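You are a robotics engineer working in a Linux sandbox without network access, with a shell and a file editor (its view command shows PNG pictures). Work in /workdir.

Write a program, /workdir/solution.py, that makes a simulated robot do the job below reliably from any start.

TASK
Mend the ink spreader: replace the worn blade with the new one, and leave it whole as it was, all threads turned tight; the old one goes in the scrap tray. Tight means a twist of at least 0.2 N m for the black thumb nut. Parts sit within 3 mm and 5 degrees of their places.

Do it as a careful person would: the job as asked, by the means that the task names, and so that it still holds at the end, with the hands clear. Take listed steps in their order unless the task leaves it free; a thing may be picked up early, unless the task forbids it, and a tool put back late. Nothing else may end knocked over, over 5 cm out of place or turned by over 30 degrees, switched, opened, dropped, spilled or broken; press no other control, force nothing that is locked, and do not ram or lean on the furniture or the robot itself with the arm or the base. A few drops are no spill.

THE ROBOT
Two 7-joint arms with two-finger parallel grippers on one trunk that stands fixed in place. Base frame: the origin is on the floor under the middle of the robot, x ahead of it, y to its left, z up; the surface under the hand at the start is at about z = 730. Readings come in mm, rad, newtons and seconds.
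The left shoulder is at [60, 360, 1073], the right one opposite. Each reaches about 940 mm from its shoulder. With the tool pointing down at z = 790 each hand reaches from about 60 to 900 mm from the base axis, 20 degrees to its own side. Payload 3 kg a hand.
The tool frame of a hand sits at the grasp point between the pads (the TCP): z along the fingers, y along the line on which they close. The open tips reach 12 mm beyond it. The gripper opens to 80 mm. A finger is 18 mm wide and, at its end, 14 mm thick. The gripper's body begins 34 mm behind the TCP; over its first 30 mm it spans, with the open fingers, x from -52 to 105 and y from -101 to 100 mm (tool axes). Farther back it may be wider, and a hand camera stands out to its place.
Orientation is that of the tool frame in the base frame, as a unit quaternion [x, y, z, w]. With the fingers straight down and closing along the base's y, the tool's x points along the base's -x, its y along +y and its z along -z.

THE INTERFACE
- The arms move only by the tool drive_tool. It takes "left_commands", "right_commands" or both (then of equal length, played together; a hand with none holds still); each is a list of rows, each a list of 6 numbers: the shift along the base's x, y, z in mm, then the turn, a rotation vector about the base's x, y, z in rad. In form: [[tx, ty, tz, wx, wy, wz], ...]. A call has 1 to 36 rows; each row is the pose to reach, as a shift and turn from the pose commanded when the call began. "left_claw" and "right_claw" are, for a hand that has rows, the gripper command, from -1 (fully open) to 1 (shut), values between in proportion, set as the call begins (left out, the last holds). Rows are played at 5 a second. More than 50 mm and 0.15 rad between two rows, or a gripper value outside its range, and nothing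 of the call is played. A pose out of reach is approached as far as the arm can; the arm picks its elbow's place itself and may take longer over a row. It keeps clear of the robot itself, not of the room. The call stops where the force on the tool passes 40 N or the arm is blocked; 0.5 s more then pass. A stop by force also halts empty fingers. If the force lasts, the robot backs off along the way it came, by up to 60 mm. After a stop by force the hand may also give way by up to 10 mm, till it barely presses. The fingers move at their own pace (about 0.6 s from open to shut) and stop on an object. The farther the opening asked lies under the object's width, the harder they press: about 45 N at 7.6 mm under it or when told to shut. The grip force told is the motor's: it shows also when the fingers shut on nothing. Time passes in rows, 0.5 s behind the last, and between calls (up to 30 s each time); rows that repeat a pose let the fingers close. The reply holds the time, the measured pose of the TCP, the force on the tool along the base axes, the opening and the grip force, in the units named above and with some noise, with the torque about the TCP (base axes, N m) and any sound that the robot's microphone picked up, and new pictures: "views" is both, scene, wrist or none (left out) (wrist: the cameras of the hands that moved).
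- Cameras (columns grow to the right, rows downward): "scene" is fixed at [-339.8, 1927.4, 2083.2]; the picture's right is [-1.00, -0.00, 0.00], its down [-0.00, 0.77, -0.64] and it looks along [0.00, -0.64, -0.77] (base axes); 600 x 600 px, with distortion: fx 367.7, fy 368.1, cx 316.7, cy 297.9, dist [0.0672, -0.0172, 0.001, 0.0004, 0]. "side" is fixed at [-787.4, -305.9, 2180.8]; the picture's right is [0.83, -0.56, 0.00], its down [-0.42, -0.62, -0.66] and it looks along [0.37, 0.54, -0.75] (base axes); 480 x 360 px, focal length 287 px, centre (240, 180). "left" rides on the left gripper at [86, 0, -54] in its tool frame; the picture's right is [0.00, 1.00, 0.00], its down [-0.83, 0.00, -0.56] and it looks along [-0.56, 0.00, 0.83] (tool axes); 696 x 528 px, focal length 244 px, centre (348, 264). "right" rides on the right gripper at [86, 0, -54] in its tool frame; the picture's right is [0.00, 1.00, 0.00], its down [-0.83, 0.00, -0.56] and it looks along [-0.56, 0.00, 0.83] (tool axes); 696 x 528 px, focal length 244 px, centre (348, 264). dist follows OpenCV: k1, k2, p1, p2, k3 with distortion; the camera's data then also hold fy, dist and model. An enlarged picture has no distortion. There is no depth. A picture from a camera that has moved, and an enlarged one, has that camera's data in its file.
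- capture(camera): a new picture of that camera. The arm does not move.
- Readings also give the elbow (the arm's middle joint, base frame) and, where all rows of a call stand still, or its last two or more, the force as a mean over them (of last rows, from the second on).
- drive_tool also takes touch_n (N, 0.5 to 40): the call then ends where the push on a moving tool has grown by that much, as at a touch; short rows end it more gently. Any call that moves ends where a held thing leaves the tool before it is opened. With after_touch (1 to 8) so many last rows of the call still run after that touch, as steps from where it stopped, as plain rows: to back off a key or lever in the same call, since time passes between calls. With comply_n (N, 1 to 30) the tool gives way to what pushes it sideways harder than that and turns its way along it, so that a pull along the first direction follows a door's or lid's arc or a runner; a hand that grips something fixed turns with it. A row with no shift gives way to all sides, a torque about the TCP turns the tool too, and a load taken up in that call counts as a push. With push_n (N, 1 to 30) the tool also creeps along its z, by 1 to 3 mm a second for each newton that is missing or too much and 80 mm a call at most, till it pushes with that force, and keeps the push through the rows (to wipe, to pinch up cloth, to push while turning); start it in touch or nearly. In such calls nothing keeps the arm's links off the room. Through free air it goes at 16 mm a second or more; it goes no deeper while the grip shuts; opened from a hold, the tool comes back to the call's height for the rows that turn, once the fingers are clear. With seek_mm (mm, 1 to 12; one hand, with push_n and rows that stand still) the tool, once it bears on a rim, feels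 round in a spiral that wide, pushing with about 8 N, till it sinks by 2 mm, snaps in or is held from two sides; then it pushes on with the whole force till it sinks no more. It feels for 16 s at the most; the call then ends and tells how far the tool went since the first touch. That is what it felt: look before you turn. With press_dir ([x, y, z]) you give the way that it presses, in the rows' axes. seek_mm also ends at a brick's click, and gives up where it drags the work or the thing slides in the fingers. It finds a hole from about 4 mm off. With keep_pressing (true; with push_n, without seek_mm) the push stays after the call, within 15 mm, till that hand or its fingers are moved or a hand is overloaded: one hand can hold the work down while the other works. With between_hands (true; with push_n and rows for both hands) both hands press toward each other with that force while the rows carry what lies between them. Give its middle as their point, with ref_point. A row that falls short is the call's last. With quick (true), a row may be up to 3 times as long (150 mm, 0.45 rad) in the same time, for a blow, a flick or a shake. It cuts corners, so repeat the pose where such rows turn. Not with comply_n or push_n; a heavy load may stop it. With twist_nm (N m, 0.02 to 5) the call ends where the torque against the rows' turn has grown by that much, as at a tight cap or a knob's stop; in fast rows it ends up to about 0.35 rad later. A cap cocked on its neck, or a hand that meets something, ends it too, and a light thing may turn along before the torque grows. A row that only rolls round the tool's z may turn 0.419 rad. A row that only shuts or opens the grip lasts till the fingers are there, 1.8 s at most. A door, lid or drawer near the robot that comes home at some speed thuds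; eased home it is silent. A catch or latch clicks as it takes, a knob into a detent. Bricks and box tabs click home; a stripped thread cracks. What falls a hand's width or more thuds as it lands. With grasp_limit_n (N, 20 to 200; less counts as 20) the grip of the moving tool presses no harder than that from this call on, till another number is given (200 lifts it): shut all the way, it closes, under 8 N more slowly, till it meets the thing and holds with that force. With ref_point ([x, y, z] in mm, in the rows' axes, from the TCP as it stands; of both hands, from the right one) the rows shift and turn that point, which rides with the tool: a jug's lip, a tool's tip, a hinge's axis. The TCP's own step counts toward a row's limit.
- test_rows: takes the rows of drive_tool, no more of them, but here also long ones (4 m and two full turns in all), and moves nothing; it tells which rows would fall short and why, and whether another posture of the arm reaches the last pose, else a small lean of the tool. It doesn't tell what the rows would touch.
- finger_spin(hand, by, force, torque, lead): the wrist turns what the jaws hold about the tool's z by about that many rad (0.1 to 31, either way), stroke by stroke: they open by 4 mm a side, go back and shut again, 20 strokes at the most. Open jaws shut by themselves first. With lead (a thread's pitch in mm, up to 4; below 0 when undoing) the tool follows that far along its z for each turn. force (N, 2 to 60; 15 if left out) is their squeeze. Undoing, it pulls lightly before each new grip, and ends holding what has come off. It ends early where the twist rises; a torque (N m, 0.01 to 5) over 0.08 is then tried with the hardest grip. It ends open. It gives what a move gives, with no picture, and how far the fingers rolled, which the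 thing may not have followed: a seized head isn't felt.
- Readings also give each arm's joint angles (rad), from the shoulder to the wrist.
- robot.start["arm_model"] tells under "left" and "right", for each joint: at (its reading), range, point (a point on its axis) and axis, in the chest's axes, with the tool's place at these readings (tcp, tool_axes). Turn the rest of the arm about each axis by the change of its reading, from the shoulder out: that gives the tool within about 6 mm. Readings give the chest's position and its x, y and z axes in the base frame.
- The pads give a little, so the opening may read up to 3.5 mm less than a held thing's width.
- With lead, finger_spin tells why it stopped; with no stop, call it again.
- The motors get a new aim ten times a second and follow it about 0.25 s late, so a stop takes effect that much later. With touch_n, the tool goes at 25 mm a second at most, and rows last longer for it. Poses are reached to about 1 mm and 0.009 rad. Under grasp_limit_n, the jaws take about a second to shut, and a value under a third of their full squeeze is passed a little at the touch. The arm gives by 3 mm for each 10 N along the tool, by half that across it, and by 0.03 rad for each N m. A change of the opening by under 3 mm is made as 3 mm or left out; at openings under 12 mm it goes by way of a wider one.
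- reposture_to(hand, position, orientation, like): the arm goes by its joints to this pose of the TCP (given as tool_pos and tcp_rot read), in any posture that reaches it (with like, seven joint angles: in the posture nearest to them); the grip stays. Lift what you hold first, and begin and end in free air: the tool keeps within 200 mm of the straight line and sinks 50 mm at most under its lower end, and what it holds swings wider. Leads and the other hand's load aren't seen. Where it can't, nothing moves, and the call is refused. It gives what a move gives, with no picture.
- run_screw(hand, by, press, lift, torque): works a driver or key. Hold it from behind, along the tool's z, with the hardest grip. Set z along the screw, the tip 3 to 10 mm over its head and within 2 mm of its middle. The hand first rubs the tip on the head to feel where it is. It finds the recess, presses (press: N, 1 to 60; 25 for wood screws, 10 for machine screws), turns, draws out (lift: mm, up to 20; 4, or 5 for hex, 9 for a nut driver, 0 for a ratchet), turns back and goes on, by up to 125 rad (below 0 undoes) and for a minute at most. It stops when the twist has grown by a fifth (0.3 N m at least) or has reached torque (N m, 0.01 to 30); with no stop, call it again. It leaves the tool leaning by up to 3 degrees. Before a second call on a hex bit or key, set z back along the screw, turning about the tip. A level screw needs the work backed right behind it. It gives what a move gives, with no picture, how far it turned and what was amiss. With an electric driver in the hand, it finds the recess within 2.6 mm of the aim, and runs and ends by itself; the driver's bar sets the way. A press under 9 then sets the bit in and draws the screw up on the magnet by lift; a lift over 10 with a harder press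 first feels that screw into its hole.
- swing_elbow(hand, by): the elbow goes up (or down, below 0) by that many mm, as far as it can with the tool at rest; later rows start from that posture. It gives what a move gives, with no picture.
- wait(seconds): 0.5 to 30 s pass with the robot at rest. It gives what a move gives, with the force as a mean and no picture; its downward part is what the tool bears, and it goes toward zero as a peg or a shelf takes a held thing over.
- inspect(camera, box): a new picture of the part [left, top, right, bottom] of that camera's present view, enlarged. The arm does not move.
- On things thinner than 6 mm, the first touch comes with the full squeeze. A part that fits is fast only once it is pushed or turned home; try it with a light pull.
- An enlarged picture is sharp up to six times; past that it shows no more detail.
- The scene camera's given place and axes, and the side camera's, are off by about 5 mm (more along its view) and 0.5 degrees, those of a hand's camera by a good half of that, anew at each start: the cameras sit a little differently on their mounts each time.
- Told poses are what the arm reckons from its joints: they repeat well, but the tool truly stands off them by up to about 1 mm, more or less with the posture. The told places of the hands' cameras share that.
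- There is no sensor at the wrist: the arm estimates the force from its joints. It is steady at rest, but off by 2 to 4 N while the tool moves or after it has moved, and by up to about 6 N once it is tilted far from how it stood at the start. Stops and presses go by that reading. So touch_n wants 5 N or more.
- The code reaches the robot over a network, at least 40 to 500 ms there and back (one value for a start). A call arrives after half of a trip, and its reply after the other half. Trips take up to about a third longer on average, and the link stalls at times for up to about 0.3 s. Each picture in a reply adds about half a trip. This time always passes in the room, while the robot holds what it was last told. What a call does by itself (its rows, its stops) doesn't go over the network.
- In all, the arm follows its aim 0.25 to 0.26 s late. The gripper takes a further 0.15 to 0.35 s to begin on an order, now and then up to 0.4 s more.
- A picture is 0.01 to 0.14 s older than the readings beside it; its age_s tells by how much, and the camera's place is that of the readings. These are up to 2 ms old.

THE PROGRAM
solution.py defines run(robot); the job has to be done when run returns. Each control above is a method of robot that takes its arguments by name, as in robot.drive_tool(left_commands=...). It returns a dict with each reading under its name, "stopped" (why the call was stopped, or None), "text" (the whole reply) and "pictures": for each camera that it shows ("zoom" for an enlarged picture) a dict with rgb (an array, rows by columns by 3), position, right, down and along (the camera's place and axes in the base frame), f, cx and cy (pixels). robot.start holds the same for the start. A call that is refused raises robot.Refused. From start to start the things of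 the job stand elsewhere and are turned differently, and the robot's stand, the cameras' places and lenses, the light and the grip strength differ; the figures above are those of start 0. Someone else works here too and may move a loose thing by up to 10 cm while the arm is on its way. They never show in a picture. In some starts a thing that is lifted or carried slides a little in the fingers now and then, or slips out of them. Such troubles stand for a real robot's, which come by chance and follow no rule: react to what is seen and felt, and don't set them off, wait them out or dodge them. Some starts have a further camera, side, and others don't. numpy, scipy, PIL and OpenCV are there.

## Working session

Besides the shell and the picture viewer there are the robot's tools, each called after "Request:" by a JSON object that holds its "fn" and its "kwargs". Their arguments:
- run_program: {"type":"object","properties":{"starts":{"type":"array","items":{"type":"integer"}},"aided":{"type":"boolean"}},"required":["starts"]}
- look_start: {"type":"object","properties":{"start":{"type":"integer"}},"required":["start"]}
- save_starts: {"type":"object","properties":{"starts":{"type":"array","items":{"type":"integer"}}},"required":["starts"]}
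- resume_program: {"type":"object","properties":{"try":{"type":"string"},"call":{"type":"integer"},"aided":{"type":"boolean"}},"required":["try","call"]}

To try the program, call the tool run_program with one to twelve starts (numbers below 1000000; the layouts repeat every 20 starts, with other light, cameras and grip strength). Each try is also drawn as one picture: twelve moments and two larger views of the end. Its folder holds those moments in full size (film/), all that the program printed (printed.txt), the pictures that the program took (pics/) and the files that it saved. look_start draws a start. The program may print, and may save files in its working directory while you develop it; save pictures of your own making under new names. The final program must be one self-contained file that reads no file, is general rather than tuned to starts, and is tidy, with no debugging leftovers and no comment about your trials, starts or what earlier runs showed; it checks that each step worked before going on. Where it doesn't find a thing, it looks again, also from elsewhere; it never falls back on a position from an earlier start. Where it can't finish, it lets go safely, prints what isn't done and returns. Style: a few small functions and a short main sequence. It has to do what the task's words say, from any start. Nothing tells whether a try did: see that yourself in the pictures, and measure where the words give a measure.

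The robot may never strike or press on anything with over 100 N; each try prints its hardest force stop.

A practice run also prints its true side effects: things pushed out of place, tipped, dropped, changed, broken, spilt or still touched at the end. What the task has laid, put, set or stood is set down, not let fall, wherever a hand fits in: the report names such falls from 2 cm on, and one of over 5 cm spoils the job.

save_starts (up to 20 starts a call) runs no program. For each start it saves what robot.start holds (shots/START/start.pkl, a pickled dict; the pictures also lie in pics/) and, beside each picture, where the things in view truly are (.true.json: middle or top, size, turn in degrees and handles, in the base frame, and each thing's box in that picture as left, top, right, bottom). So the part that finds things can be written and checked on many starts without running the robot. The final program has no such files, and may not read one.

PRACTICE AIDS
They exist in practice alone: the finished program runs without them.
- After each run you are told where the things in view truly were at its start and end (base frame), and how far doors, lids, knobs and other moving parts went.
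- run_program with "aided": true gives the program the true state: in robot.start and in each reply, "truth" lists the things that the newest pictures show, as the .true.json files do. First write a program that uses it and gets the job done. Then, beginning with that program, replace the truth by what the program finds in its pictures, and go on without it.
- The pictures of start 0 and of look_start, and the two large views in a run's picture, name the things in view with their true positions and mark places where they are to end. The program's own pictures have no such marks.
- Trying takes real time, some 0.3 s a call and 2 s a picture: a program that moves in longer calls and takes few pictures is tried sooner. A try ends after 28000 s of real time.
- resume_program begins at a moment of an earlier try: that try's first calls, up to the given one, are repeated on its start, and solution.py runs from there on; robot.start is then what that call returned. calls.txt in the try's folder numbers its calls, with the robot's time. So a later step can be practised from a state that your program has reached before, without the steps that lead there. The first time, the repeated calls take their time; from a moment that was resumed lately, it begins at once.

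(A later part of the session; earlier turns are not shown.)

Request:
{"fn": "run_program", "kwargs": {"starts": [100,101,102,103,104,105,106,107,108,109]}}

```text
start 100: the program ran to its end; ended at 1718 s after 889 calls; force stops 0; side effects: none; picture: runs/051_start100/film.png
truly, at the start (base frame, mm): new blade middle [645.0, -108.0, 734.0], turned 14.0 degrees; long clamp bar middle [731.0, 90.0, 768.0], turned -90.0 degrees; black thumb nut middle [731.0, 155.0, 780.0], turned -90.0 degrees; black thumb nut middle [731.0, 90.0, 780.0], turned -90.0 degrees; black thumb nut middle [731.0, 25.0, 780.0], turned -90.0 degrees; worn blade middle [718.0, 90.0, 758.0], turned -90.0 degrees; blade scrap top [685.0, 310.0, 734.0], turned -86.0 degrees; scrap tray middle [685.0, 310.0, 742.0], turned -86.0 degrees; red thumb nut middle [630.0, -485.0, 737.0], turned -90.0 degrees; squeegee handle middle [765.0, 90.0, 760.0], turned -90.0 degrees; red thumb nut middle [695.0, -485.0, 737.0], turned -90.0 degrees; drop block middle [700.0, 540.0, 742.0], turned -100.0 degrees; red lock middle [595.0, 590.0, 740.0], turned -75.0 degrees
truly, at the end (base frame, mm): new blade middle [719.0, 89.0, 758.0], turned -90.0 degrees; long clamp bar middle [731.0, 89.0, 768.0], turned -90.0 degrees; black thumb nut middle [731.0, 155.0, 780.0], turned -98.0 degrees; black thumb nut middle [731.0, 90.0, 780.0], turned -99.0 degrees; black thumb nut middle [732.0, 25.0, 780.0], turned -116.0 degrees; worn blade middle [683.0, 313.0, 738.0], turned 4.0 degrees; blade scrap top [685.0, 311.0, 734.0], turned -86.0 degrees; red thumb nut middle [630.0, -485.0, 737.0], turned -90.0 degrees; red lock middle [595.0, 590.0, 740.0], turned -75.0 degrees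; corner guide middle [645.0, -560.0, 738.0], turned 4.0 degrees; red thumb nut middle [695.0, -485.0, 737.0], turned -90.0 degrees; scrap tray middle [685.0, 311.0, 742.0], turned -86.0 degrees; drop block middle [700.0, 540.0, 742.0], turned -100.0 degrees; letter r block middle [595.0, 700.0, 742.0], turned -165.0 degrees; corner guide middle [727.0, -560.0, 738.0], turned -85.0 degrees
Setback: the new blade slipped out of the hand.
The blade is replaced and the three nuts are tight.

start 101: the program ran to its end; ended at 1365 s after 774 calls; force stops 0; side effects: none; picture: runs/051_start101/film.png
truly, at the start (base frame, mm): new blade middle [628.0, -243.0, 734.0], turned -79.0 degrees; long clamp bar middle [731.0, -60.0, 768.0], turned -90.0 degrees; black thumb nut middle [731.0, 5.0, 780.0], turned -90.0 degrees; black thumb nut middle [731.0, -60.0, 780.0], turned -90.0 degrees; black thumb nut middle [731.0, -125.0, 780.0], turned -90.0 degrees; worn blade middle [718.0, -60.0, 758.0], turned -90.0 degrees; blade scrap top [698.0, 202.0, 734.0], turned -74.0 degrees; scrap tray middle [698.0, 202.0, 742.0], turned -74.0 degrees; drop block middle [700.0, 390.0, 742.0], turned -100.0 degrees; squeegee handle middle [765.0, -60.0, 760.0], turned -90.0 degrees; red lock middle [595.0, 440.0, 740.0], turned -75.0 degrees; letter t block middle [805.0, 395.0, 742.0], turned 80.0 degrees
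truly, at the end (base frame, mm): new blade middle [718.0, -60.0, 758.0], turned -90.0 degrees; long clamp bar middle [731.0, -60.0, 768.0], turned -91.0 degrees; black thumb nut middle [731.0, 5.0, 780.0], turned -89.0 degrees; black thumb nut middle [731.0, -60.0, 780.0], turned -90.0 degrees; black thumb nut middle [731.0, -125.0, 780.0], turned -89.0 degrees; worn blade middle [697.0, 201.0, 738.0], turned 16.0 degrees; blade scrap top [698.0, 201.0, 734.0], turned -74.0 degrees; red lock middle [595.0, 440.0, 740.0], turned -75.0 degrees; letter r block middle [595.0, 550.0, 742.0], turned -165.0 degrees; drop block middle [700.0, 390.0, 742.0], turned -100.0 degrees; letter n block middle [590.0, 670.0, 742.0], turned -82.0 degrees; red thumb nut middle [630.0, -635.0, 737.0], turned -90.0 degrees
The blade is replaced and the three nuts are tight.

start 102: the program ran to its end; ended at 1681 s after 848 calls; force stops 0; side effects: none; picture: runs/051_start102/film.png
truly, at the start (base frame, mm): new blade middle [594.0, -324.0, 734.0], turned 180.0 degrees; long clamp bar middle [681.0, -60.0, 768.0], turned -90.0 degrees; black thumb nut middle [681.0, 5.0, 780.0], turned -90.0 degrees; black thumb nut middle [681.0, -60.0, 780.0], turned -90.0 degrees; black thumb nut middle [681.0, -125.0, 780.0], turned -90.0 degrees; worn blade middle [668.0, -60.0, 758.0], turned -90.0 degrees; blade scrap top [822.0, 224.0, 734.0], turned -82.0 degrees; drop block middle [650.0, 390.0, 742.0], turned -100.0 degrees; red lock middle [545.0, 440.0, 740.0], turned -75.0 degrees; squeegee handle middle [715.0, -60.0, 760.0], turned -90.0 degrees; letter t block middle [755.0, 395.0, 742.0], turned 80.0 degrees; scrap tray middle [822.0, 224.0, 742.0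], turned -82.0 degrees
truly, at the end (base frame, mm): new blade middle [669.0, -59.0, 758.0], turned -90.0 degrees; long clamp bar middle [681.0, -60.0, 768.0], turned -90.0 degrees; black thumb nut middle [681.0, 5.0, 780.0], turned -112.0 degrees; black thumb nut middle [681.0, -60.0, 780.0], turned -88.0 degrees; black thumb nut middle [681.0, -125.0, 780.0], turned -100.0 degrees; worn blade middle [823.0, 222.0, 738.0], turned 9.0 degrees; blade scrap top [822.0, 223.0, 734.0], turned -82.0 degrees; red lock middle [545.0, 440.0, 740.0], turned -75.0 degrees; letter r block middle [545.0, 550.0, 742.0], turned -165.0 degrees; drop block middle [650.0, 390.0, 742.0], turned -100.0 degrees; red thumb nut middle [580.0, -635.0, 737.0], turned -90.0 degrees; letter n block middle [540.0, 670.0, 742.0], turned -82.0 degrees; red thumb nut middle [645.0, -635.0, 737.0], turned -90.0 degrees
Setback: the worn blade slipped out of the hand.
The blade is replaced and the three nuts are tight.

start 103: the program ran to its end; ended at 1537 s after 837 calls; force stops 0; side effects: none; picture: runs/051_start103/film.png
truly, at the start (base frame, mm): new blade middle [449.0, -154.0, 734.0], turned 105.0 degrees; long clamp bar middle [581.0, -60.0, 768.0], turned -90.0 degrees; black thumb nut middle [581.0, 5.0, 780.0], turned -90.0 degrees; black thumb nut middle [581.0, -60.0, 780.0], turned -90.0 degrees; black thumb nut middle [581.0, -125.0, 780.0], turned -90.0 degrees; worn blade middle [568.0, -60.0, 758.0], turned -90.0 degrees; blade scrap top [511.0, 208.0, 734.0], turned -86.0 degrees; scrap tray middle [511.0, 208.0, 742.0], turned -86.0 degrees; letter t block middle [655.0, 395.0, 742.0], turned 80.0 degrees; drop block middle [550.0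, 390.0, 742.0], turned -100.0 degrees; squeegee handle middle [615.0, -60.0, 760.0], turned -90.0 degrees; squeegee leaflet middle [911.0, -23.0, 863.0], turned -86.0 degrees; red lock middle [445.0, 440.0, 740.0], turned -75.0 degrees
truly, at the end (base frame, mm): new blade middle [569.0, -60.0, 758.0], turned -90.0 degrees; long clamp bar middle [581.0, -60.0, 768.0], turned -90.0 degrees; black thumb nut middle [581.0, 5.0, 780.0], turned -89.0 degrees; black thumb nut middle [581.0, -60.0, 780.0], turned -92.0 degrees; black thumb nut middle [580.0, -125.0, 780.0], turned -86.0 degrees; worn blade middle [511.0, 210.0, 738.0], turned 3.0 degrees; blade scrap top [511.0, 209.0, 734.0], turned -86.0 degrees; red lock middle [445.0, 440.0, 740.0], turned -75.0 degrees; letter r block middle [445.0, 550.0, 742.0], turned -165.0 degrees; drop block middle [550.0, 390.0, 742.0], turned -100.0 degrees; red thumb nut middle [480.0, -635.0, 737.0], turned -90.0 degrees; scrap tray middle [511.0, 209.0, 742.0], turned -86.0 degrees; letter n block middle [440.0, 670.0, 742.0], turned -82.0 degrees; letter t block middle [655.0, 395.0, 742.0], turned 80.0 degrees; red thumb nut middle [545.0, -635.0, 737.0], turned -90.0 degrees; corner guide middle [495.0, -710.0, 738.0], turned 4.0 degrees
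Setback: the clamp bar is not where it should be.
The blade is replaced and the three nuts are tight.

start 104: the program ran to its end; ended at 1319 s after 785 calls; force stops 0; side effects: none; picture: runs/051_start104/film.png
truly, at the start (base frame, mm): new blade middle [735.0, -151.0, 734.0], turned -151.0 degrees; long clamp bar middle [681.0, 90.0, 768.0], turned -90.0 degrees; black thumb nut middle [681.0, 155.0, 780.0], turned -90.0 degrees; black thumb nut middle [681.0, 90.0, 780.0], turned -90.0 degrees; black thumb nut middle [681.0, 25.0, 780.0], turned -90.0 degrees; worn blade middle [668.0, 90.0, 758.0], turned -90.0 degrees; blade scrap top [633.0, 368.0, 734.0], turned -98.0 degrees; scrap tray middle [633.0, 368.0, 742.0], turned -98.0 degrees; drop block middle [650.0, 540.0, 742.0], turned -100.0 degrees; red lock middle [545.0, 590.0, 740.0], turned -75.0 degrees; squeegee handle middle [715.0, 90.0, 760.0], turned -90.0 degrees; letter t block middle [755.0, 545.0, 742.0], turned 80.0 degrees; red thumb nut middle [645.0, -485.0, 737.0], turned -90.0 degrees
truly, at the end (base frame, mm): new blade middle [668.0, 89.0, 758.0], turned -90.0 degrees; long clamp bar middle [681.0, 90.0, 768.0], turned -89.0 degrees; black thumb nut middle [680.0, 155.0, 780.0], turned -88.0 degrees; black thumb nut middle [681.0, 90.0, 780.0], turned -88.0 degrees; black thumb nut middle [682.0, 25.0, 780.0], turned -88.0 degrees; worn blade middle [631.0, 368.0, 738.0], turned -9.0 degrees; blade scrap top [633.0, 368.0, 734.0], turned -98.0 degrees; red thumb nut middle [580.0, -485.0, 737.0], turned -90.0 degrees; red lock middle [545.0, 590.0, 740.0], turned -75.0 degrees; corner guide middle [595.0, -560.0, 738.0], turned 4.0 degrees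; scrap tray middle [633.0, 368.0, 742.0], turned -98.0 degrees; red thumb nut middle [645.0, -485.0, 737.0], turned -90.0 degrees; drop block middle [650.0, 540.0, 742.0], turned -100.0 degrees; corner guide middle [677.0, -560.0, 738.0], turned -85.0 degrees; letter r block middle [545.0, 700.0, 742.0], turned -165.0 degrees
The blade is replaced and the three nuts are tight.

start 105: the program ran to its end; ended at 1461 s after 772 calls; force stops 0; side effects: none; picture: runs/051_start105/film.png
truly, at the start (base frame, mm): new blade middle [626.0, 176.0, 734.0], turned 70.0 degrees; long clamp bar middle [731.0, 90.0, 768.0], turned -90.0 degrees; black thumb nut middle [731.0, 155.0, 780.0], turned -90.0 degrees; black thumb nut middle [731.0, 90.0, 780.0], turned -90.0 degrees; black thumb nut middle [731.0, 25.0, 780.0], turned -90.0 degrees; worn blade middle [718.0, 90.0, 758.0], turned -90.0 degrees; blade scrap top [733.0, 380.0, 734.0], turned -101.0 degrees; scrap tray middle [733.0, 380.0, 742.0], turned -101.0 degrees; red lock middle [595.0, 590.0, 740.0], turned -75.0 degrees; drop block middle [700.0, 540.0, 742.0], turned -100.0 degrees; red thumb nut middle [630.0, -485.0, 737.0], turned -90.0 degrees; squeegee handle middle [765.0, 90.0, 760.0], turned -90.0 degrees; red thumb nut middle [695.0, -485.0, 737.0], turned -90.0 degrees
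truly, at the end (base frame, mm): new blade middle [718.0, 90.0, 758.0], turned -90.0 degrees; long clamp bar middle [730.0, 91.0, 768.0], turned -90.0 degrees; black thumb nut middle [731.0, 155.0, 780.0], turned -86.0 degrees; black thumb nut middle [731.0, 90.0, 780.0], turned -99.0 degrees; black thumb nut middle [731.0, 25.0, 780.0], turned -87.0 degrees; worn blade middle [731.0, 382.0, 738.0], turned -11.0 degrees; blade scrap top [733.0, 380.0, 734.0], turned -101.0 degrees; red thumb nut middle [630.0, -485.0, 737.0], turned -90.0 degrees; red lock middle [595.0, 590.0, 740.0], turned -75.0 degrees; corner guide middle [645.0, -560.0, 738.0], turned 4.0 degrees; red thumb nut middle [695.0, -485.0, 737.0], turned -90.0 degrees; drop block middle [700.0, 540.0, 742.0], turned -100.0 degrees; scrap tray middle [733.0, 380.0, 742.0], turned -101.0 degrees; letter r block middle [595.0, 700.0, 742.0], turned -165.0 degrees; corner guide middle [727.0, -560.0, 738.0], turned -85.0 degrees
The blade is replaced and the three nuts are tight.

start 106: the program ran to its end; ended at 1452 s after 778 calls; force stops 0; side effects: none; picture: runs/051_start106/film.png
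truly, at the start (base frame, mm): new blade middle [635.0, -201.0, 734.0], turned -180.0 degrees; long clamp bar middle [731.0, 40.0, 768.0], turned -90.0 degrees; black thumb nut middle [731.0, 105.0, 780.0], turned -90.0 degrees; black thumb nut middle [731.0, 40.0, 780.0], turned -90.0 degrees; black thumb nut middle [731.0, -25.0, 780.0], turned -90.0 degrees; worn blade middle [718.0, 40.0, 758.0], turned -90.0 degrees; blade scrap top [667.0, 286.0, 734.0], turned -83.0 degrees; scrap tray middle [667.0, 286.0, 742.0], turned -83.0 degrees; squeegee handle middle [765.0, 40.0, 760.0], turned -90.0 degrees; drop block middle [700.0, 490.0, 742.0], turned -100.0 degrees; red lock middle [595.0, 540.0, 740.0], turned -75.0 degrees; letter t block middle [805.0, 495.0, 742.0], turned 80.0 degrees
truly, at the end (base frame, mm): new blade middle [718.0, 40.0, 758.0], turned -90.0 degrees; long clamp bar middle [731.0, 40.0, 768.0], turned -90.0 degrees; black thumb nut middle [731.0, 105.0, 780.0], turned -89.0 degrees; black thumb nut middle [731.0, 40.0, 780.0], turned -103.0 degrees; black thumb nut middle [731.0, -25.0, 780.0], turned -88.0 degrees; worn blade middle [666.0, 286.0, 738.0], turned 7.0 degrees; blade scrap top [667.0, 286.0, 734.0], turned -83.0 degrees; red lock middle [595.0, 540.0, 740.0], turned -75.0 degrees; red thumb nut middle [630.0, -535.0, 737.0], turned -90.0 degrees; letter r block middle [595.0, 650.0, 742.0], turned -165.0 degrees; scrap tray middle [667.0, 286.0, 742.0], turned -83.0 degrees; drop block middle [700.0, 490.0, 742.0], turned -100.0 degrees; corner guide middle [645.0, -610.0, 738.0], turned 4.0 degrees; red thumb nut middle [695.0, -535.0, 737.0], turned -90.0 degrees
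The blade is replaced and the three nuts are tight.

start 107: the program ran to its end; ended at 1349 s after 793 calls; force stops 0; side effects: none; picture: runs/051_start107/film.png
truly, at the start (base frame, mm): new blade middle [585.0, -196.0, 734.0], turned -6.0 degrees; long clamp bar middle [681.0, 40.0, 768.0], turned -90.0 degrees; black thumb nut middle [681.0, 105.0, 780.0], turned -90.0 degrees; black thumb nut middle [681.0, 40.0, 780.0], turned -90.0 degrees; black thumb nut middle [681.0, -25.0, 780.0], turned -90.0 degrees; worn blade middle [668.0, 40.0, 758.0], turned -90.0 degrees; blade scrap top [742.0, 347.0, 734.0], turned -75.0 degrees; squeegee handle middle [715.0, 40.0, 760.0], turned -90.0 degrees; scrap tray middle [742.0, 347.0, 742.0], turned -75.0 degrees; drop block middle [650.0, 490.0, 742.0], turned -100.0 degrees; red lock middle [545.0, 540.0, 740.0], turned -75.0 degrees
truly, at the end (base frame, mm): new blade middle [668.0, 41.0, 758.0], turned -89.0 degrees; long clamp bar middle [681.0, 41.0, 768.0], turned -89.0 degrees; black thumb nut middle [680.0, 105.0, 780.0], turned -93.0 degrees; black thumb nut middle [681.0, 40.0, 780.0], turned -93.0 degrees; black thumb nut middle [681.0, -25.0, 780.0], turned -91.0 degrees; worn blade middle [741.0, 348.0, 738.0], turned 15.0 degrees; blade scrap top [742.0, 347.0, 734.0], turned -75.0 degrees; red lock middle [545.0, 540.0, 740.0], turned -75.0 degrees; red thumb nut middle [580.0, -535.0, 737.0], turned -90.0 degrees; drop block middle [650.0, 490.0, 742.0], turned -100.0 degrees; letter r block middle [545.0, 650.0, 742.0], turned -165.0 degrees; red thumb nut middle [645.0, -535.0, 737.0], turned -90.0 degrees; corner guide middle [595.0, -610.0, 738.0],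 turned 4.0 degrees; corner guide middle [677.0, -610.0, 738.0], turned -85.0 degrees
The blade is replaced and the three nuts are tight.

start 108: the program ran to its end; ended at 1386 s after 791 calls; force stops 0; side effects: none; picture: runs/051_start108/film.png
truly, at the start (base frame, mm): new blade middle [605.0, -324.0, 734.0], turned 164.0 degrees; long clamp bar middle [631.0, -110.0, 768.0], turned -90.0 degrees; black thumb nut middle [631.0, -45.0, 780.0], turned -90.0 degrees; black thumb nut middle [631.0, -110.0, 780.0], turned -90.0 degrees; black thumb nut middle [631.0, -175.0, 780.0], turned -90.0 degrees; worn blade middle [618.0, -110.0, 758.0], turned -90.0 degrees; blade scrap top [578.0, 159.0, 734.0], turned -85.0 degrees; scrap tray middle [578.0, 159.0, 742.0], turned -85.0 degrees; squeegee handle middle [665.0, -110.0, 760.0], turned -90.0 degrees; drop block middle [600.0, 340.0, 742.0], turned -100.0 degrees; red lock middle [495.0, 390.0, 740.0], turned -75.0 degrees; letter t block middle [705.0, 345.0, 742.0], turned 80.0 degrees; red thumb nut middle [595.0, -685.0, 737.0], turned -90.0 degrees
truly, at the end (base frame, mm): new blade middle [618.0, -109.0, 758.0], turned -90.0 degrees; long clamp bar middle [631.0, -109.0, 768.0], turned -90.0 degrees; black thumb nut middle [631.0, -45.0, 780.0], turned -89.0 degrees; black thumb nut middle [631.0, -110.0, 780.0], turned -95.0 degrees; black thumb nut middle [631.0, -175.0, 780.0], turned -102.0 degrees; worn blade middle [578.0, 160.0, 738.0], turned 5.0 degrees; blade scrap top [578.0, 160.0, 734.0], turned -85.0 degrees; red lock middle [495.0, 390.0, 740.0], turned -75.0 degrees; letter r block middle [495.0, 500.0, 742.0], turned -165.0 degrees; drop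 block middle [600.0, 340.0, 742.0], turned -100.0 degrees; letter n block middle [490.0, 620.0, 742.0], turned -82.0 degrees; red thumb nut middle [530.0, -685.0, 737.0], turned -90.0 degrees; letter t block middle [705.0, 345.0, 742.0], turned 80.0 degrees; scrap tray middle [578.0, 160.0, 742.0], turned -85.0 degrees; red thumb nut middle [595.0, -685.0, 737.0], turned -90.0 degrees; leaf block middle [495.0, 740.0, 742.0], turned -10.0 degrees
The blade is replaced and the three nuts are tight.

start 109: the program ran to its end; ended at 1590 s after 804 calls; force stops 0; side effects: none; picture: runs/051_start109/film.png
truly, at the start (base frame, mm): new blade middle [501.0, -271.0, 734.0], turned -168.0 degrees; long clamp bar middle [581.0, -60.0, 768.0], turned -90.0 degrees; black thumb nut middle [581.0, 5.0, 780.0], turned -90.0 degrees; black thumb nut middle [581.0, -60.0, 780.0], turned -90.0 degrees; black thumb nut middle [581.0, -125.0, 780.0], turned -90.0 degrees; worn blade middle [568.0, -60.0, 758.0], turned -90.0 degrees; blade scrap top [628.0, 189.0, 734.0], turned -97.0 degrees; scrap tray middle [628.0, 189.0, 742.0], turned -97.0 degrees; drop block middle [550.0, 390.0, 742.0], turned -100.0 degrees; squeegee leaflet middle [791.0, -162.0, 863.0], turned -87.0 degrees; squeegee handle middle [615.0, -60.0, 760.0], turned -90.0 degrees; letter t block middle [655.0, 395.0, 742.0], turned 80.0 degrees; red lock middle [445.0, 440.0, 740.0], turned -75.0 degrees; letter r block middle [445.0, 550.0, 742.0], turned -165.0 degrees
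truly, at the end (base frame, mm): new blade middle [568.0, -60.0, 758.0], turned -90.0 degrees; long clamp bar middle [581.0, -60.0, 768.0], turned -89.0 degrees; black thumb nut middle [580.0, 5.0, 780.0], turned -89.0 degrees; black thumb nut middle [581.0, -60.0, 780.0], turned -86.0 degrees; black thumb nut middle [582.0, -125.0, 780.0], turned -87.0 degrees; worn blade middle [627.0, 190.0, 738.0], turned -7.0 degrees; blade scrap top [628.0, 189.0, 734.0], turned -97.0 degrees; red lock middle [445.0, 440.0, 740.0], turned -75.0 degrees; letter r block middle [445.0, 550.0, 742.0], turned -165.0 degrees; drop block middle [550.0, 390.0, 742.0], turned -100.0 degrees; red thumb nut middle [480.0, -635.0, 737.0], turned -90.0 degrees; letter n block middle [440.0, 670.0, 742.0], turned -82.0 degrees; letter t block middle [655.0, 395.0, 742.0], turned 80.0 degrees; red thumb nut middle [545.0, -635.0, 737.0], turned -90.0 degrees; corner guide middle [495.0, -710.0, 738.0], turned 4.0 degrees; scrap tray middle [628.0, 189.0, 742.0], turned -97.0 degrees
The blade is replaced and the three nuts are tight.
```

View /workdir/runs/051_start100/film.png

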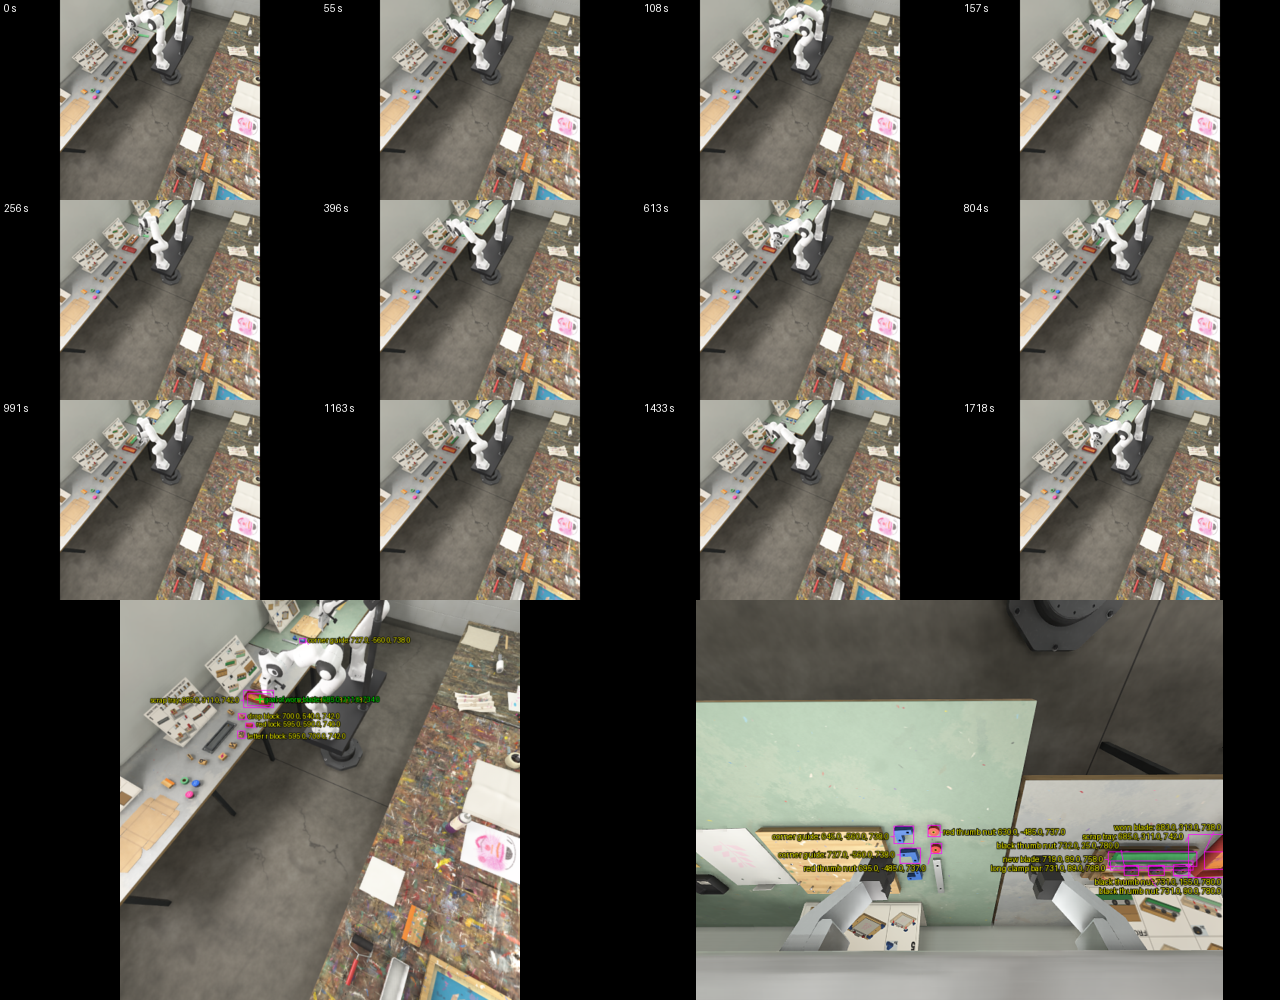

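View /workdir/runs/051_start102/film.png

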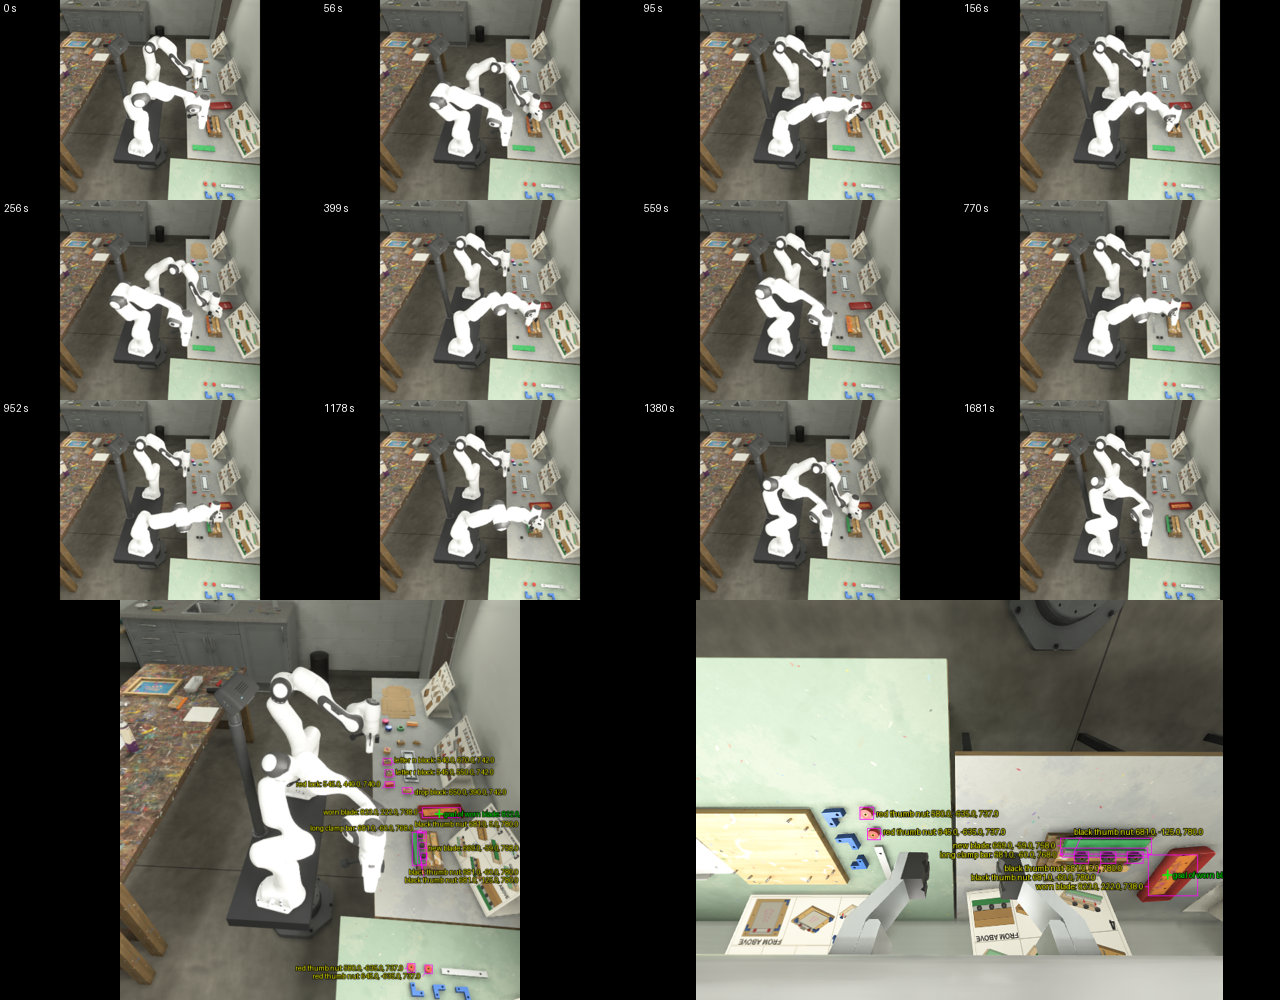

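Request:
{"fn": "run_program", "kwargs": {"starts": [110,111,112,113,114,115,116,117,118,119]}}

```text
start 110: the program ran to its end; ended at 1476 s after 795 calls; force stops 0; side effects: none; picture: runs/052_start110/film.png
truly, at the start (base frame, mm): new blade middle [467.0, 20.0, 734.0], turned 86.0 degrees; long clamp bar middle [581.0, -10.0, 768.0], turned -90.0 degrees; black thumb nut middle [581.0, 55.0, 780.0], turned -90.0 degrees; black thumb nut middle [581.0, -10.0, 780.0], turned -90.0 degrees; black thumb nut middle [581.0, -75.0, 780.0], turned -90.0 degrees; worn blade middle [568.0, -10.0, 758.0], turned -90.0 degrees; blade scrap top [629.0, 277.0, 734.0], turned -102.0 degrees; squeegee handle middle [615.0, -10.0, 760.0], turned -90.0 degrees; squeegee leaflet middle [868.0, -101.0, 863.0], turned -98.0 degrees; scrap tray middle [629.0, 277.0, 742.0], turned -102.0 degrees; drop block middle [550.0, 440.0, 742.0], turned -100.0 degrees; red lock middle [445.0, 490.0, 740.0], turned -75.0 degrees; letter t block middle [655.0, 445.0, 742.0], turned 80.0 degrees; letter r block middle [445.0, 600.0, 742.0], turned -165.0 degrees
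truly, at the end (base frame, mm): new blade middle [568.0, -10.0, 758.0], turned -90.0 degrees; long clamp bar middle [581.0, -9.0, 768.0], turned -90.0 degrees; black thumb nut middle [581.0, 55.0, 780.0], turned -106.0 degrees; black thumb nut middle [581.0, -10.0, 780.0], turned -98.0 degrees; black thumb nut middle [581.0, -75.0, 780.0], turned -85.0 degrees; worn blade middle [630.0, 280.0, 738.0], turned -12.0 degrees; blade scrap top [630.0, 278.0, 734.0], turned -102.0 degrees; red lock middle [445.0, 490.0, 740.0], turned -75.0 degrees; drop block middle [550.0, 440.0, 742.0], turned -100.0 degrees; letter r block middle [445.0, 600.0, 742.0], turned -165.0 degrees; red thumb nut middle [480.0, -585.0, 737.0], turned -90.0 degrees; red thumb nut middle [545.0, -585.0, 737.0], turned -90.0 degrees; letter t block middle [655.0, 445.0, 742.0], turned 80.0 degrees; corner guide middle [495.0, -660.0, 738.0], turned 4.0 degrees; scrap tray middle [630.0, 278.0, 742.0], turned -102.0 degrees; corner guide middle [577.0, -660.0, 738.0], turned -85.0 degrees
The blade is replaced and the three nuts are tight.

start 111: the program ran to its end; ended at 1411 s after 844 calls; force stops 0; side effects: none; picture: runs/052_start111/film.png
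truly, at the start (base frame, mm): new blade middle [653.0, -199.0, 734.0], turned 116.0 degrees; long clamp bar middle [681.0, 40.0, 768.0], turned -90.0 degrees; black thumb nut middle [681.0, 105.0, 780.0], turned -90.0 degrees; black thumb nut middle [681.0, 40.0, 780.0], turned -90.0 degrees; black thumb nut middle [681.0, -25.0, 780.0], turned -90.0 degrees; worn blade middle [668.0, 40.0, 758.0], turned -90.0 degrees; blade scrap top [704.0, 320.0, 734.0], turned -82.0 degrees; scrap tray middle [704.0, 320.0, 742.0], turned -82.0 degrees; squeegee handle middle [715.0, 40.0, 760.0], turned -90.0 degrees; drop block middle [650.0, 490.0, 742.0], turned -100.0 degrees; letter t block middle [755.0, 495.0, 742.0], turned 80.0 degrees; red lock middle [545.0, 540.0, 740.0], turned -75.0 degrees
truly, at the end (base frame, mm): new blade middle [668.0, 40.0, 758.0], turned -90.0 degrees; long clamp bar middle [681.0, 41.0, 768.0], turned -90.0 degrees; black thumb nut middle [681.0, 106.0, 780.0], turned -87.0 degrees; black thumb nut middle [681.0, 41.0, 780.0], turned -91.0 degrees; black thumb nut middle [681.0, -24.0, 780.0], turned -87.0 degrees; worn blade middle [703.0, 322.0, 738.0], turned 8.0 degrees; blade scrap top [704.0, 321.0, 734.0], turned -82.0 degrees; red lock middle [545.0, 540.0, 740.0], turned -75.0 degrees; red thumb nut middle [580.0, -535.0, 737.0], turned -90.0 degrees; drop block middle [650.0, 490.0, 742.0], turned -100.0 degrees; letter r block middle [545.0, 650.0, 742.0], turned -165.0 degrees; red thumb nut middle [645.0, -535.0, 737.0], turned -90.0 degrees; corner guide middle [595.0, -610.0, 738.0], turned 4.0 degrees; scrap tray middle [704.0, 321.0, 742.0], turned -82.0 degrees; corner guide middle [677.0, -610.0, 738.0], turned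 -85.0 degrees
Setback: the new blade slipped out of the hand.
The blade is replaced and the three nuts are tight.

start 112: the program ran to its end; ended at 1268 s after 792 calls; force stops 0; side effects: none; picture: runs/052_start112/film.png
truly, at the start (base frame, mm): new blade middle [442.0, -76.0, 734.0], turned 93.0 degrees; long clamp bar middle [581.0, 40.0, 768.0], turned -90.0 degrees; black thumb nut middle [581.0, 105.0, 780.0], turned -90.0 degrees; black thumb nut middle [581.0, 40.0, 780.0], turned -90.0 degrees; black thumb nut middle [581.0, -25.0, 780.0], turned -90.0 degrees; worn blade middle [568.0, 40.0, 758.0], turned -90.0 degrees; blade scrap top [531.0, 244.0, 734.0], turned -70.0 degrees; scrap tray middle [531.0, 244.0, 742.0], turned -70.0 degrees; squeegee handle middle [615.0, 40.0, 760.0], turned -90.0 degrees; drop block middle [550.0, 490.0, 742.0], turned -100.0 degrees; letter t block middle [655.0, 495.0, 742.0], turned 80.0 degrees; squeegee leaflet middle [853.0, 85.0, 863.0], turned -86.0 degrees; red lock middle [445.0, 540.0, 740.0], turned -75.0 degrees
truly, at the end (base frame, mm): new blade middle [568.0, 40.0, 758.0], turned -89.0 degrees; long clamp bar middle [582.0, 40.0, 768.0], turned -90.0 degrees; black thumb nut middle [581.0, 105.0, 780.0], turned -90.0 degrees; black thumb nut middle [581.0, 40.0, 780.0], turned -89.0 degrees; black thumb nut middle [582.0, -25.0, 780.0], turned -94.0 degrees; worn blade middle [529.0, 247.0, 738.0], turned 20.0 degrees; blade scrap top [530.0, 246.0, 734.0], turned -70.0 degrees; red lock middle [445.0, 540.0, 740.0], turned -75.0 degrees; red thumb nut middle [480.0, -535.0, 737.0], turned -90.0 degrees; drop block middle [550.0, 490.0, 742.0], turned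 -100.0 degrees; red thumb nut middle [545.0, -535.0, 737.0], turned -90.0 degrees; corner guide middle [495.0, -610.0, 738.0], turned 4.0 degrees; scrap tray middle [530.0, 246.0, 742.0], turned -70.0 degrees; letter r block middle [445.0, 650.0, 742.0], turned -165.0 degrees; corner guide middle [577.0, -610.0, 738.0], turned -85.0 degrees; letter t block middle [655.0, 495.0, 742.0], turned 80.0 degrees
The blade is replaced and the three nuts are tight.

start 113: the program ran to its end; ended at 1365 s after 781 calls; force stops 0; side effects: none; picture: runs/052_start113/film.png
truly, at the start (base frame, mm): new blade middle [565.0, -302.0, 734.0], turned 82.0 degrees; long clamp bar middle [581.0, -60.0, 768.0], turned -90.0 degrees; black thumb nut middle [581.0, 5.0, 780.0], turned -90.0 degrees; black thumb nut middle [581.0, -60.0, 780.0], turned -90.0 degrees; black thumb nut middle [581.0, -125.0, 780.0], turned -90.0 degrees; worn blade middle [568.0, -60.0, 758.0], turned -90.0 degrees; blade scrap top [570.0, 204.0, 734.0], turned -98.0 degrees; scrap tray middle [570.0, 204.0, 742.0], turned -98.0 degrees; squeegee handle middle [615.0, -60.0, 760.0], turned -90.0 degrees; red thumb nut middle [545.0, -635.0, 737.0], turned -90.0 degrees; short clamp bar middle [680.0, -635.0, 735.0], turned 1.0 degrees; red thumb nut middle [480.0, -635.0, 737.0], turned -90.0 degrees; drop block middle [550.0, 390.0, 742.0], turned -100.0 degrees; letter t block middle [655.0, 395.0, 742.0], turned 80.0 degrees; corner guide middle [577.0, -710.0, 738.0], turned -85.0 degrees; red lock middle [445.0, 440.0, 740.0], turned -75.0 degrees
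truly, at the end (base frame, mm): new blade middle [568.0, -59.0, 758.0], turned -90.0 degrees; long clamp bar middle [580.0, -60.0, 768.0], turned -90.0 degrees; black thumb nut middle [581.0, 5.0, 780.0], turned -87.0 degrees; black thumb nut middle [581.0, -60.0, 780.0], turned -99.0 degrees; black thumb nut middle [582.0, -125.0, 780.0], turned -87.0 degrees; worn blade middle [571.0, 203.0, 738.0], turned -8.0 degrees; blade scrap top [571.0, 204.0, 734.0], turned -98.0 degrees; red lock middle [445.0, 440.0, 740.0], turned -75.0 degrees; letter r block middle [445.0, 550.0, 742.0], turned -165.0 degrees; drop block middle [550.0, 390.0, 742.0], turned -100.0 degrees; red thumb nut middle [480.0, -635.0, 737.0], turned -90.0 degrees; letter n block middle [440.0, 670.0, 742.0], turned -82.0 degrees; letter t block middle [655.0, 395.0, 742.0], turned 80.0 degrees; red thumb nut middle [545.0, -635.0, 737.0], turned -90.0 degrees; scrap tray middle [571.0, 204.0, 742.0], turned -98.0 degrees; corner guide middle [495.0, -710.0, 738.0], turned 4.0 degrees
The blade is replaced and the three nuts are tight.

start 114: the program ran to its end; ended at 1309 s after 792 calls; force stops 0; side effects: none; picture: runs/052_start114/film.png
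truly, at the start (base frame, mm): new blade middle [604.0, -4.0, 734.0], turned 107.0 degrees; long clamp bar middle [731.0, 90.0, 768.0], turned -90.0 degrees; black thumb nut middle [731.0, 155.0, 780.0], turned -90.0 degrees; black thumb nut middle [731.0, 90.0, 780.0], turned -90.0 degrees; black thumb nut middle [731.0, 25.0, 780.0], turned -90.0 degrees; worn blade middle [718.0, 90.0, 758.0], turned -90.0 degrees; blade scrap top [715.0, 334.0, 734.0], turned -80.0 degrees; scrap tray middle [715.0, 334.0, 742.0], turned -80.0 degrees; drop block middle [700.0, 540.0, 742.0], turned -100.0 degrees; red lock middle [595.0, 590.0, 740.0], turned -75.0 degrees; squeegee handle middle [765.0, 90.0, 760.0], turned -90.0 degrees; letter t block middle [805.0, 545.0, 742.0], turned 80.0 degrees; letter r block middle [595.0, 700.0, 742.0], turned -165.0 degrees
truly, at the end (base frame, mm): new blade middle [719.0, 90.0, 758.0], turned -90.0 degrees; long clamp bar middle [731.0, 90.0, 768.0], turned -90.0 degrees; black thumb nut middle [730.0, 156.0, 780.0], turned -89.0 degrees; black thumb nut middle [731.0, 91.0, 780.0], turned -86.0 degrees; black thumb nut middle [731.0, 26.0, 780.0], turned -86.0 degrees; worn blade middle [714.0, 332.0, 738.0], turned 9.0 degrees; blade scrap top [715.0, 333.0, 734.0], turned -81.0 degrees; red thumb nut middle [630.0, -485.0, 737.0], turned -90.0 degrees; red lock middle [595.0, 590.0, 740.0], turned -75.0 degrees; corner guide middle [645.0, -560.0, 738.0], turned 4.0 degrees; red thumb nut middle [695.0, -485.0, 737.0], turned -90.0 degrees; drop block middle [700.0, 540.0, 742.0], turned -100.0 degrees; scrap tray middle [715.0, 333.0, 742.0], turned -81.0 degrees; letter r block middle [595.0, 700.0, 742.0], turned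 -165.0 degrees; corner guide middle [727.0, -560.0, 738.0], turned -85.0 degrees
The blade is replaced and the three nuts are tight.

start 115: the program ran to its end; ended at 1369 s after 851 calls; force stops 0; side effects: none; picture: runs/052_start115/film.png
truly, at the start (base frame, mm): new blade middle [670.0, -245.0, 734.0], turned 1.0 degrees; long clamp bar middle [731.0, -10.0, 768.0], turned -90.0 degrees; black thumb nut middle [731.0, 55.0, 780.0], turned -90.0 degrees; black thumb nut middle [731.0, -10.0, 780.0], turned -90.0 degrees; black thumb nut middle [731.0, -75.0, 780.0], turned -90.0 degrees; worn blade middle [718.0, -10.0, 758.0], turned -90.0 degrees; blade scrap top [764.0, 280.0, 734.0], turned -67.0 degrees; scrap tray middle [764.0, 280.0, 742.0], turned -67.0 degrees; drop block middle [700.0, 440.0, 742.0], turned -100.0 degrees; squeegee handle middle [765.0, -10.0, 760.0], turned -90.0 degrees; red lock middle [595.0, 490.0, 740.0], turned -75.0 degrees
truly, at the end (base frame, mm): new blade middle [718.0, -10.0, 758.0], turned -90.0 degrees; long clamp bar middle [731.0, -11.0, 768.0], turned -90.0 degrees; black thumb nut middle [731.0, 55.0, 780.0], turned -97.0 degrees; black thumb nut middle [731.0, -10.0, 780.0], turned -108.0 degrees; black thumb nut middle [731.0, -75.0, 780.0], turned -111.0 degrees; worn blade middle [766.0, 281.0, 738.0], turned 23.0 degrees; blade scrap top [765.0, 280.0, 734.0], turned -67.0 degrees; red lock middle [595.0, 490.0, 740.0], turned -75.0 degrees; letter r block middle [595.0, 600.0, 742.0], turned -165.0 degrees; red thumb nut middle [630.0, -585.0, 737.0], turned -90.0 degrees; drop block middle [700.0, 440.0, 742.0], turned -100.0 degrees; red thumb nut middle [695.0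, -585.0, 737.0], turned -90.0 degrees; corner guide middle [645.0, -660.0, 738.0], turned 4.0 degrees
Setback: the clamp bar slipped out of the hand.
The blade is replaced and the three nuts are tight.

start 116: the program ran to its end; ended at 1310 s after 788 calls; force stops 0; side effects: none; picture: runs/052_start116/film.png
truly, at the start (base frame, mm): new blade middle [560.0, -215.0, 734.0], turned -161.0 degrees; long clamp bar middle [581.0, 40.0, 768.0], turned -90.0 degrees; black thumb nut middle [581.0, 105.0, 780.0], turned -90.0 degrees; black thumb nut middle [581.0, 40.0, 780.0], turned -90.0 degrees; black thumb nut middle [581.0, -25.0, 780.0], turned -90.0 degrees; worn blade middle [568.0, 40.0, 758.0], turned -90.0 degrees; blade scrap top [535.0, 291.0, 734.0], turned -111.0 degrees; scrap tray middle [535.0, 291.0, 742.0], turned -111.0 degrees; drop block middle [550.0, 490.0, 742.0], turned -100.0 degrees; red lock middle [445.0, 540.0, 740.0], turned -75.0 degrees; letter t block middle [655.0, 495.0, 742.0], turned 80.0 degrees; squeegee handle middle [615.0, 40.0, 760.0], turned -90.0 degrees; squeegee leaflet middle [905.0, 12.0, 863.0], turned -93.0 degrees; letter r block middle [445.0, 650.0, 742.0], turned -165.0 degrees
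truly, at the end (base frame, mm): new blade middle [569.0, 40.0, 758.0], turned -90.0 degrees; long clamp bar middle [580.0, 40.0, 768.0], turned -90.0 degrees; black thumb nut middle [581.0, 105.0, 780.0], turned -91.0 degrees; black thumb nut middle [581.0, 40.0, 780.0], turned -94.0 degrees; black thumb nut middle [581.0, -25.0, 780.0], turned -91.0 degrees; worn blade middle [533.0, 292.0, 738.0], turned -21.0 degrees; blade scrap top [535.0, 291.0, 734.0], turned -111.0 degrees; red lock middle [445.0, 540.0, 740.0], turned -75.0 degrees; red thumb nut middle [480.0, -535.0, 737.0], turned -90.0 degrees; drop block middle [550.0, 490.0, 742.0], turned -100.0 degrees; red thumb nut middle [545.0, -535.0, 737.0], turned -90.0 degrees; scrap tray middle [535.0, 291.0, 742.0], turned -111.0 degrees; corner guide middle [495.0, -610.0, 738.0], turned 4.0 degrees; letter r block middle [445.0, 650.0, 742.0], turned -165.0 degrees; corner guide middle [577.0, -610.0, 738.0], turned -85.0 degrees; letter t block middle [655.0, 495.0, 742.0], turned 80.0 degrees
The blade is replaced and the three nuts are tight.

start 117: the program ran to its end; ended at 1334 s after 783 calls; force stops 0; side effects: none; picture: runs/052_start117/film.png
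truly, at the start (base frame, mm): new blade middle [586.0, -224.0, 734.0], turned 174.0 degrees; long clamp bar middle [631.0, -60.0, 768.0], turned -90.0 degrees; black thumb nut middle [631.0, 5.0, 780.0], turned -90.0 degrees; black thumb nut middle [631.0, -60.0, 780.0], turned -90.0 degrees; black thumb nut middle [631.0, -125.0, 780.0], turned -90.0 degrees; worn blade middle [618.0, -60.0, 758.0], turned -90.0 degrees; blade scrap top [565.0, 141.0, 734.0], turned -89.0 degrees; drop block middle [600.0, 390.0, 742.0], turned -100.0 degrees; scrap tray middle [565.0, 141.0, 742.0], turned -89.0 degrees; letter t block middle [705.0, 395.0, 742.0], turned 80.0 degrees; squeegee handle middle [665.0, -60.0, 760.0], turned -90.0 degrees; red lock middle [495.0, 440.0, 740.0], turned -75.0 degrees; squeegee leaflet middle [847.0, -131.0, 863.0], turned -87.0 degrees; letter r block middle [495.0, 550.0, 742.0], turned -165.0 degrees
truly, at the end (base frame, mm): new blade middle [618.0, -60.0, 758.0], turned -90.0 degrees; long clamp bar middle [631.0, -59.0, 768.0], turned -90.0 degrees; black thumb nut middle [630.0, 5.0, 780.0], turned -89.0 degrees; black thumb nut middle [631.0, -60.0, 780.0], turned -89.0 degrees; black thumb nut middle [632.0, -125.0, 780.0], turned -107.0 degrees; worn blade middle [564.0, 141.0, 738.0], turned 1.0 degrees; blade scrap top [565.0, 141.0, 734.0], turned -89.0 degrees; red lock middle [495.0, 440.0, 740.0], turned -75.0 degrees; letter r block middle [495.0, 550.0, 742.0], turned -165.0 degrees; drop block middle [600.0, 390.0, 742.0], turned -100.0 degrees; red thumb nut middle [530.0, -635.0, 737.0], turned -90.0 degrees; letter n block middle [490.0, 670.0, 742.0], turned -82.0 degrees; red thumb nut middle [595.0,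 -635.0, 737.0], turned -90.0 degrees; letter t block middle [705.0, 395.0, 742.0], turned 80.0 degrees; scrap tray middle [565.0, 141.0, 742.0], turned -89.0 degrees; corner guide middle [545.0, -710.0, 738.0], turned 4.0 degrees
The blade is replaced and the three nuts are tight.

start 118: the program ran to its end; ended at 1303 s after 772 calls; force stops 0; side effects: none; picture: runs/052_start118/film.png
truly, at the start (base frame, mm): new blade middle [814.0, -259.0, 734.0], turned -98.0 degrees; long clamp bar middle [731.0, -10.0, 768.0], turned -90.0 degrees; black thumb nut middle [731.0, 55.0, 780.0], turned -90.0 degrees; black thumb nut middle [731.0, -10.0, 780.0], turned -90.0 degrees; black thumb nut middle [731.0, -75.0, 780.0], turned -90.0 degrees; worn blade middle [718.0, -10.0, 758.0], turned -90.0 degrees; blade scrap top [684.0, 240.0, 734.0], turned -108.0 degrees; scrap tray middle [684.0, 240.0, 742.0], turned -108.0 degrees; red lock middle [595.0, 490.0, 740.0], turned -75.0 degrees; drop block middle [700.0, 440.0, 742.0], turned -100.0 degrees; letter t block middle [805.0, 445.0, 742.0], turned 80.0 degrees; letter r block middle [595.0, 600.0, 742.0], turned -165.0 degrees; squeegee handle middle [765.0, -10.0, 760.0], turned -90.0 degrees
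truly, at the end (base frame, mm): new blade middle [719.0, -10.0, 758.0], turned -90.0 degrees; long clamp bar middle [731.0, -10.0, 768.0], turned -90.0 degrees; black thumb nut middle [731.0, 56.0, 780.0], turned -90.0 degrees; black thumb nut middle [731.0, -9.0, 780.0], turned -90.0 degrees; black thumb nut middle [731.0, -74.0, 780.0], turned -90.0 degrees; worn blade middle [685.0, 240.0, 738.0], turned -18.0 degrees; blade scrap top [684.0, 240.0, 734.0], turned -108.0 degrees; red lock middle [595.0, 490.0, 740.0], turned -75.0 degrees; letter r block middle [595.0, 600.0, 742.0], turned -165.0 degrees; red thumb nut middle [630.0, -585.0, 737.0], turned -90.0 degrees; drop block middle [700.0, 440.0, 742.0], turned -100.0 degrees; red thumb nut middle [695.0, -585.0, 737.0], turned -90.0 degrees; scrap tray middle [684.0, 240.0, 742.0], turned -108.0 degrees; corner guide middle [645.0, -660.0, 738.0], turned 4.0 degrees
The blade is replaced and the three nuts are tight.

start 119: the program ran to its end; ended at 1512 s after 785 calls; force stops 0; side effects: none; picture: runs/052_start119/film.png
truly, at the start (base frame, mm): new blade middle [614.0, -130.0, 734.0], turned 2.0 degrees; long clamp bar middle [681.0, 40.0, 768.0], turned -90.0 degrees; black thumb nut middle [681.0, 105.0, 780.0], turned -90.0 degrees; black thumb nut middle [681.0, 40.0, 780.0], turned -90.0 degrees; black thumb nut middle [681.0, -25.0, 780.0], turned -90.0 degrees; worn blade middle [668.0, 40.0, 758.0], turned -90.0 degrees; blade scrap top [698.0, 279.0, 734.0], turned -65.0 degrees; scrap tray middle [698.0, 279.0, 742.0], turned -65.0 degrees; drop block middle [650.0, 490.0, 742.0], turned -100.0 degrees; letter t block middle [755.0, 495.0, 742.0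], turned 80.0 degrees; squeegee handle middle [715.0, 40.0, 760.0], turned -90.0 degrees; red lock middle [545.0, 540.0, 740.0], turned -75.0 degrees; squeegee leaflet middle [896.0, -66.0, 863.0], turned -95.0 degrees
truly, at the end (base frame, mm): new blade middle [668.0, 41.0, 758.0], turned -90.0 degrees; long clamp bar middle [681.0, 41.0, 768.0], turned -90.0 degrees; black thumb nut middle [680.0, 106.0, 780.0], turned -99.0 degrees; black thumb nut middle [681.0, 41.0, 780.0], turned -95.0 degrees; black thumb nut middle [681.0, -24.0, 780.0], turned -97.0 degrees; worn blade middle [697.0, 279.0, 738.0], turned 25.0 degrees; blade scrap top [698.0, 279.0, 734.0], turned -65.0 degrees; red lock middle [545.0, 540.0, 740.0], turned -75.0 degrees; red thumb nut middle [580.0, -535.0, 737.0], turned -90.0 degrees; drop block middle [650.0, 490.0, 742.0], turned -100.0 degrees; letter r block middle [545.0, 650.0, 742.0], turned -165.0 degrees; red thumb nut middle [645.0, -535.0, 737.0], turned -90.0 degrees; corner guide middle [595.0, -610.0, 738.0], turned 4.0 degrees; corner guide middle [677.0, -610.0, 738.0], turned -85.0 degrees; scrap tray middle [698.0, 279.0, 742.0], turned -65.0 degrees
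The blade is replaced and the three nuts are tight.
```

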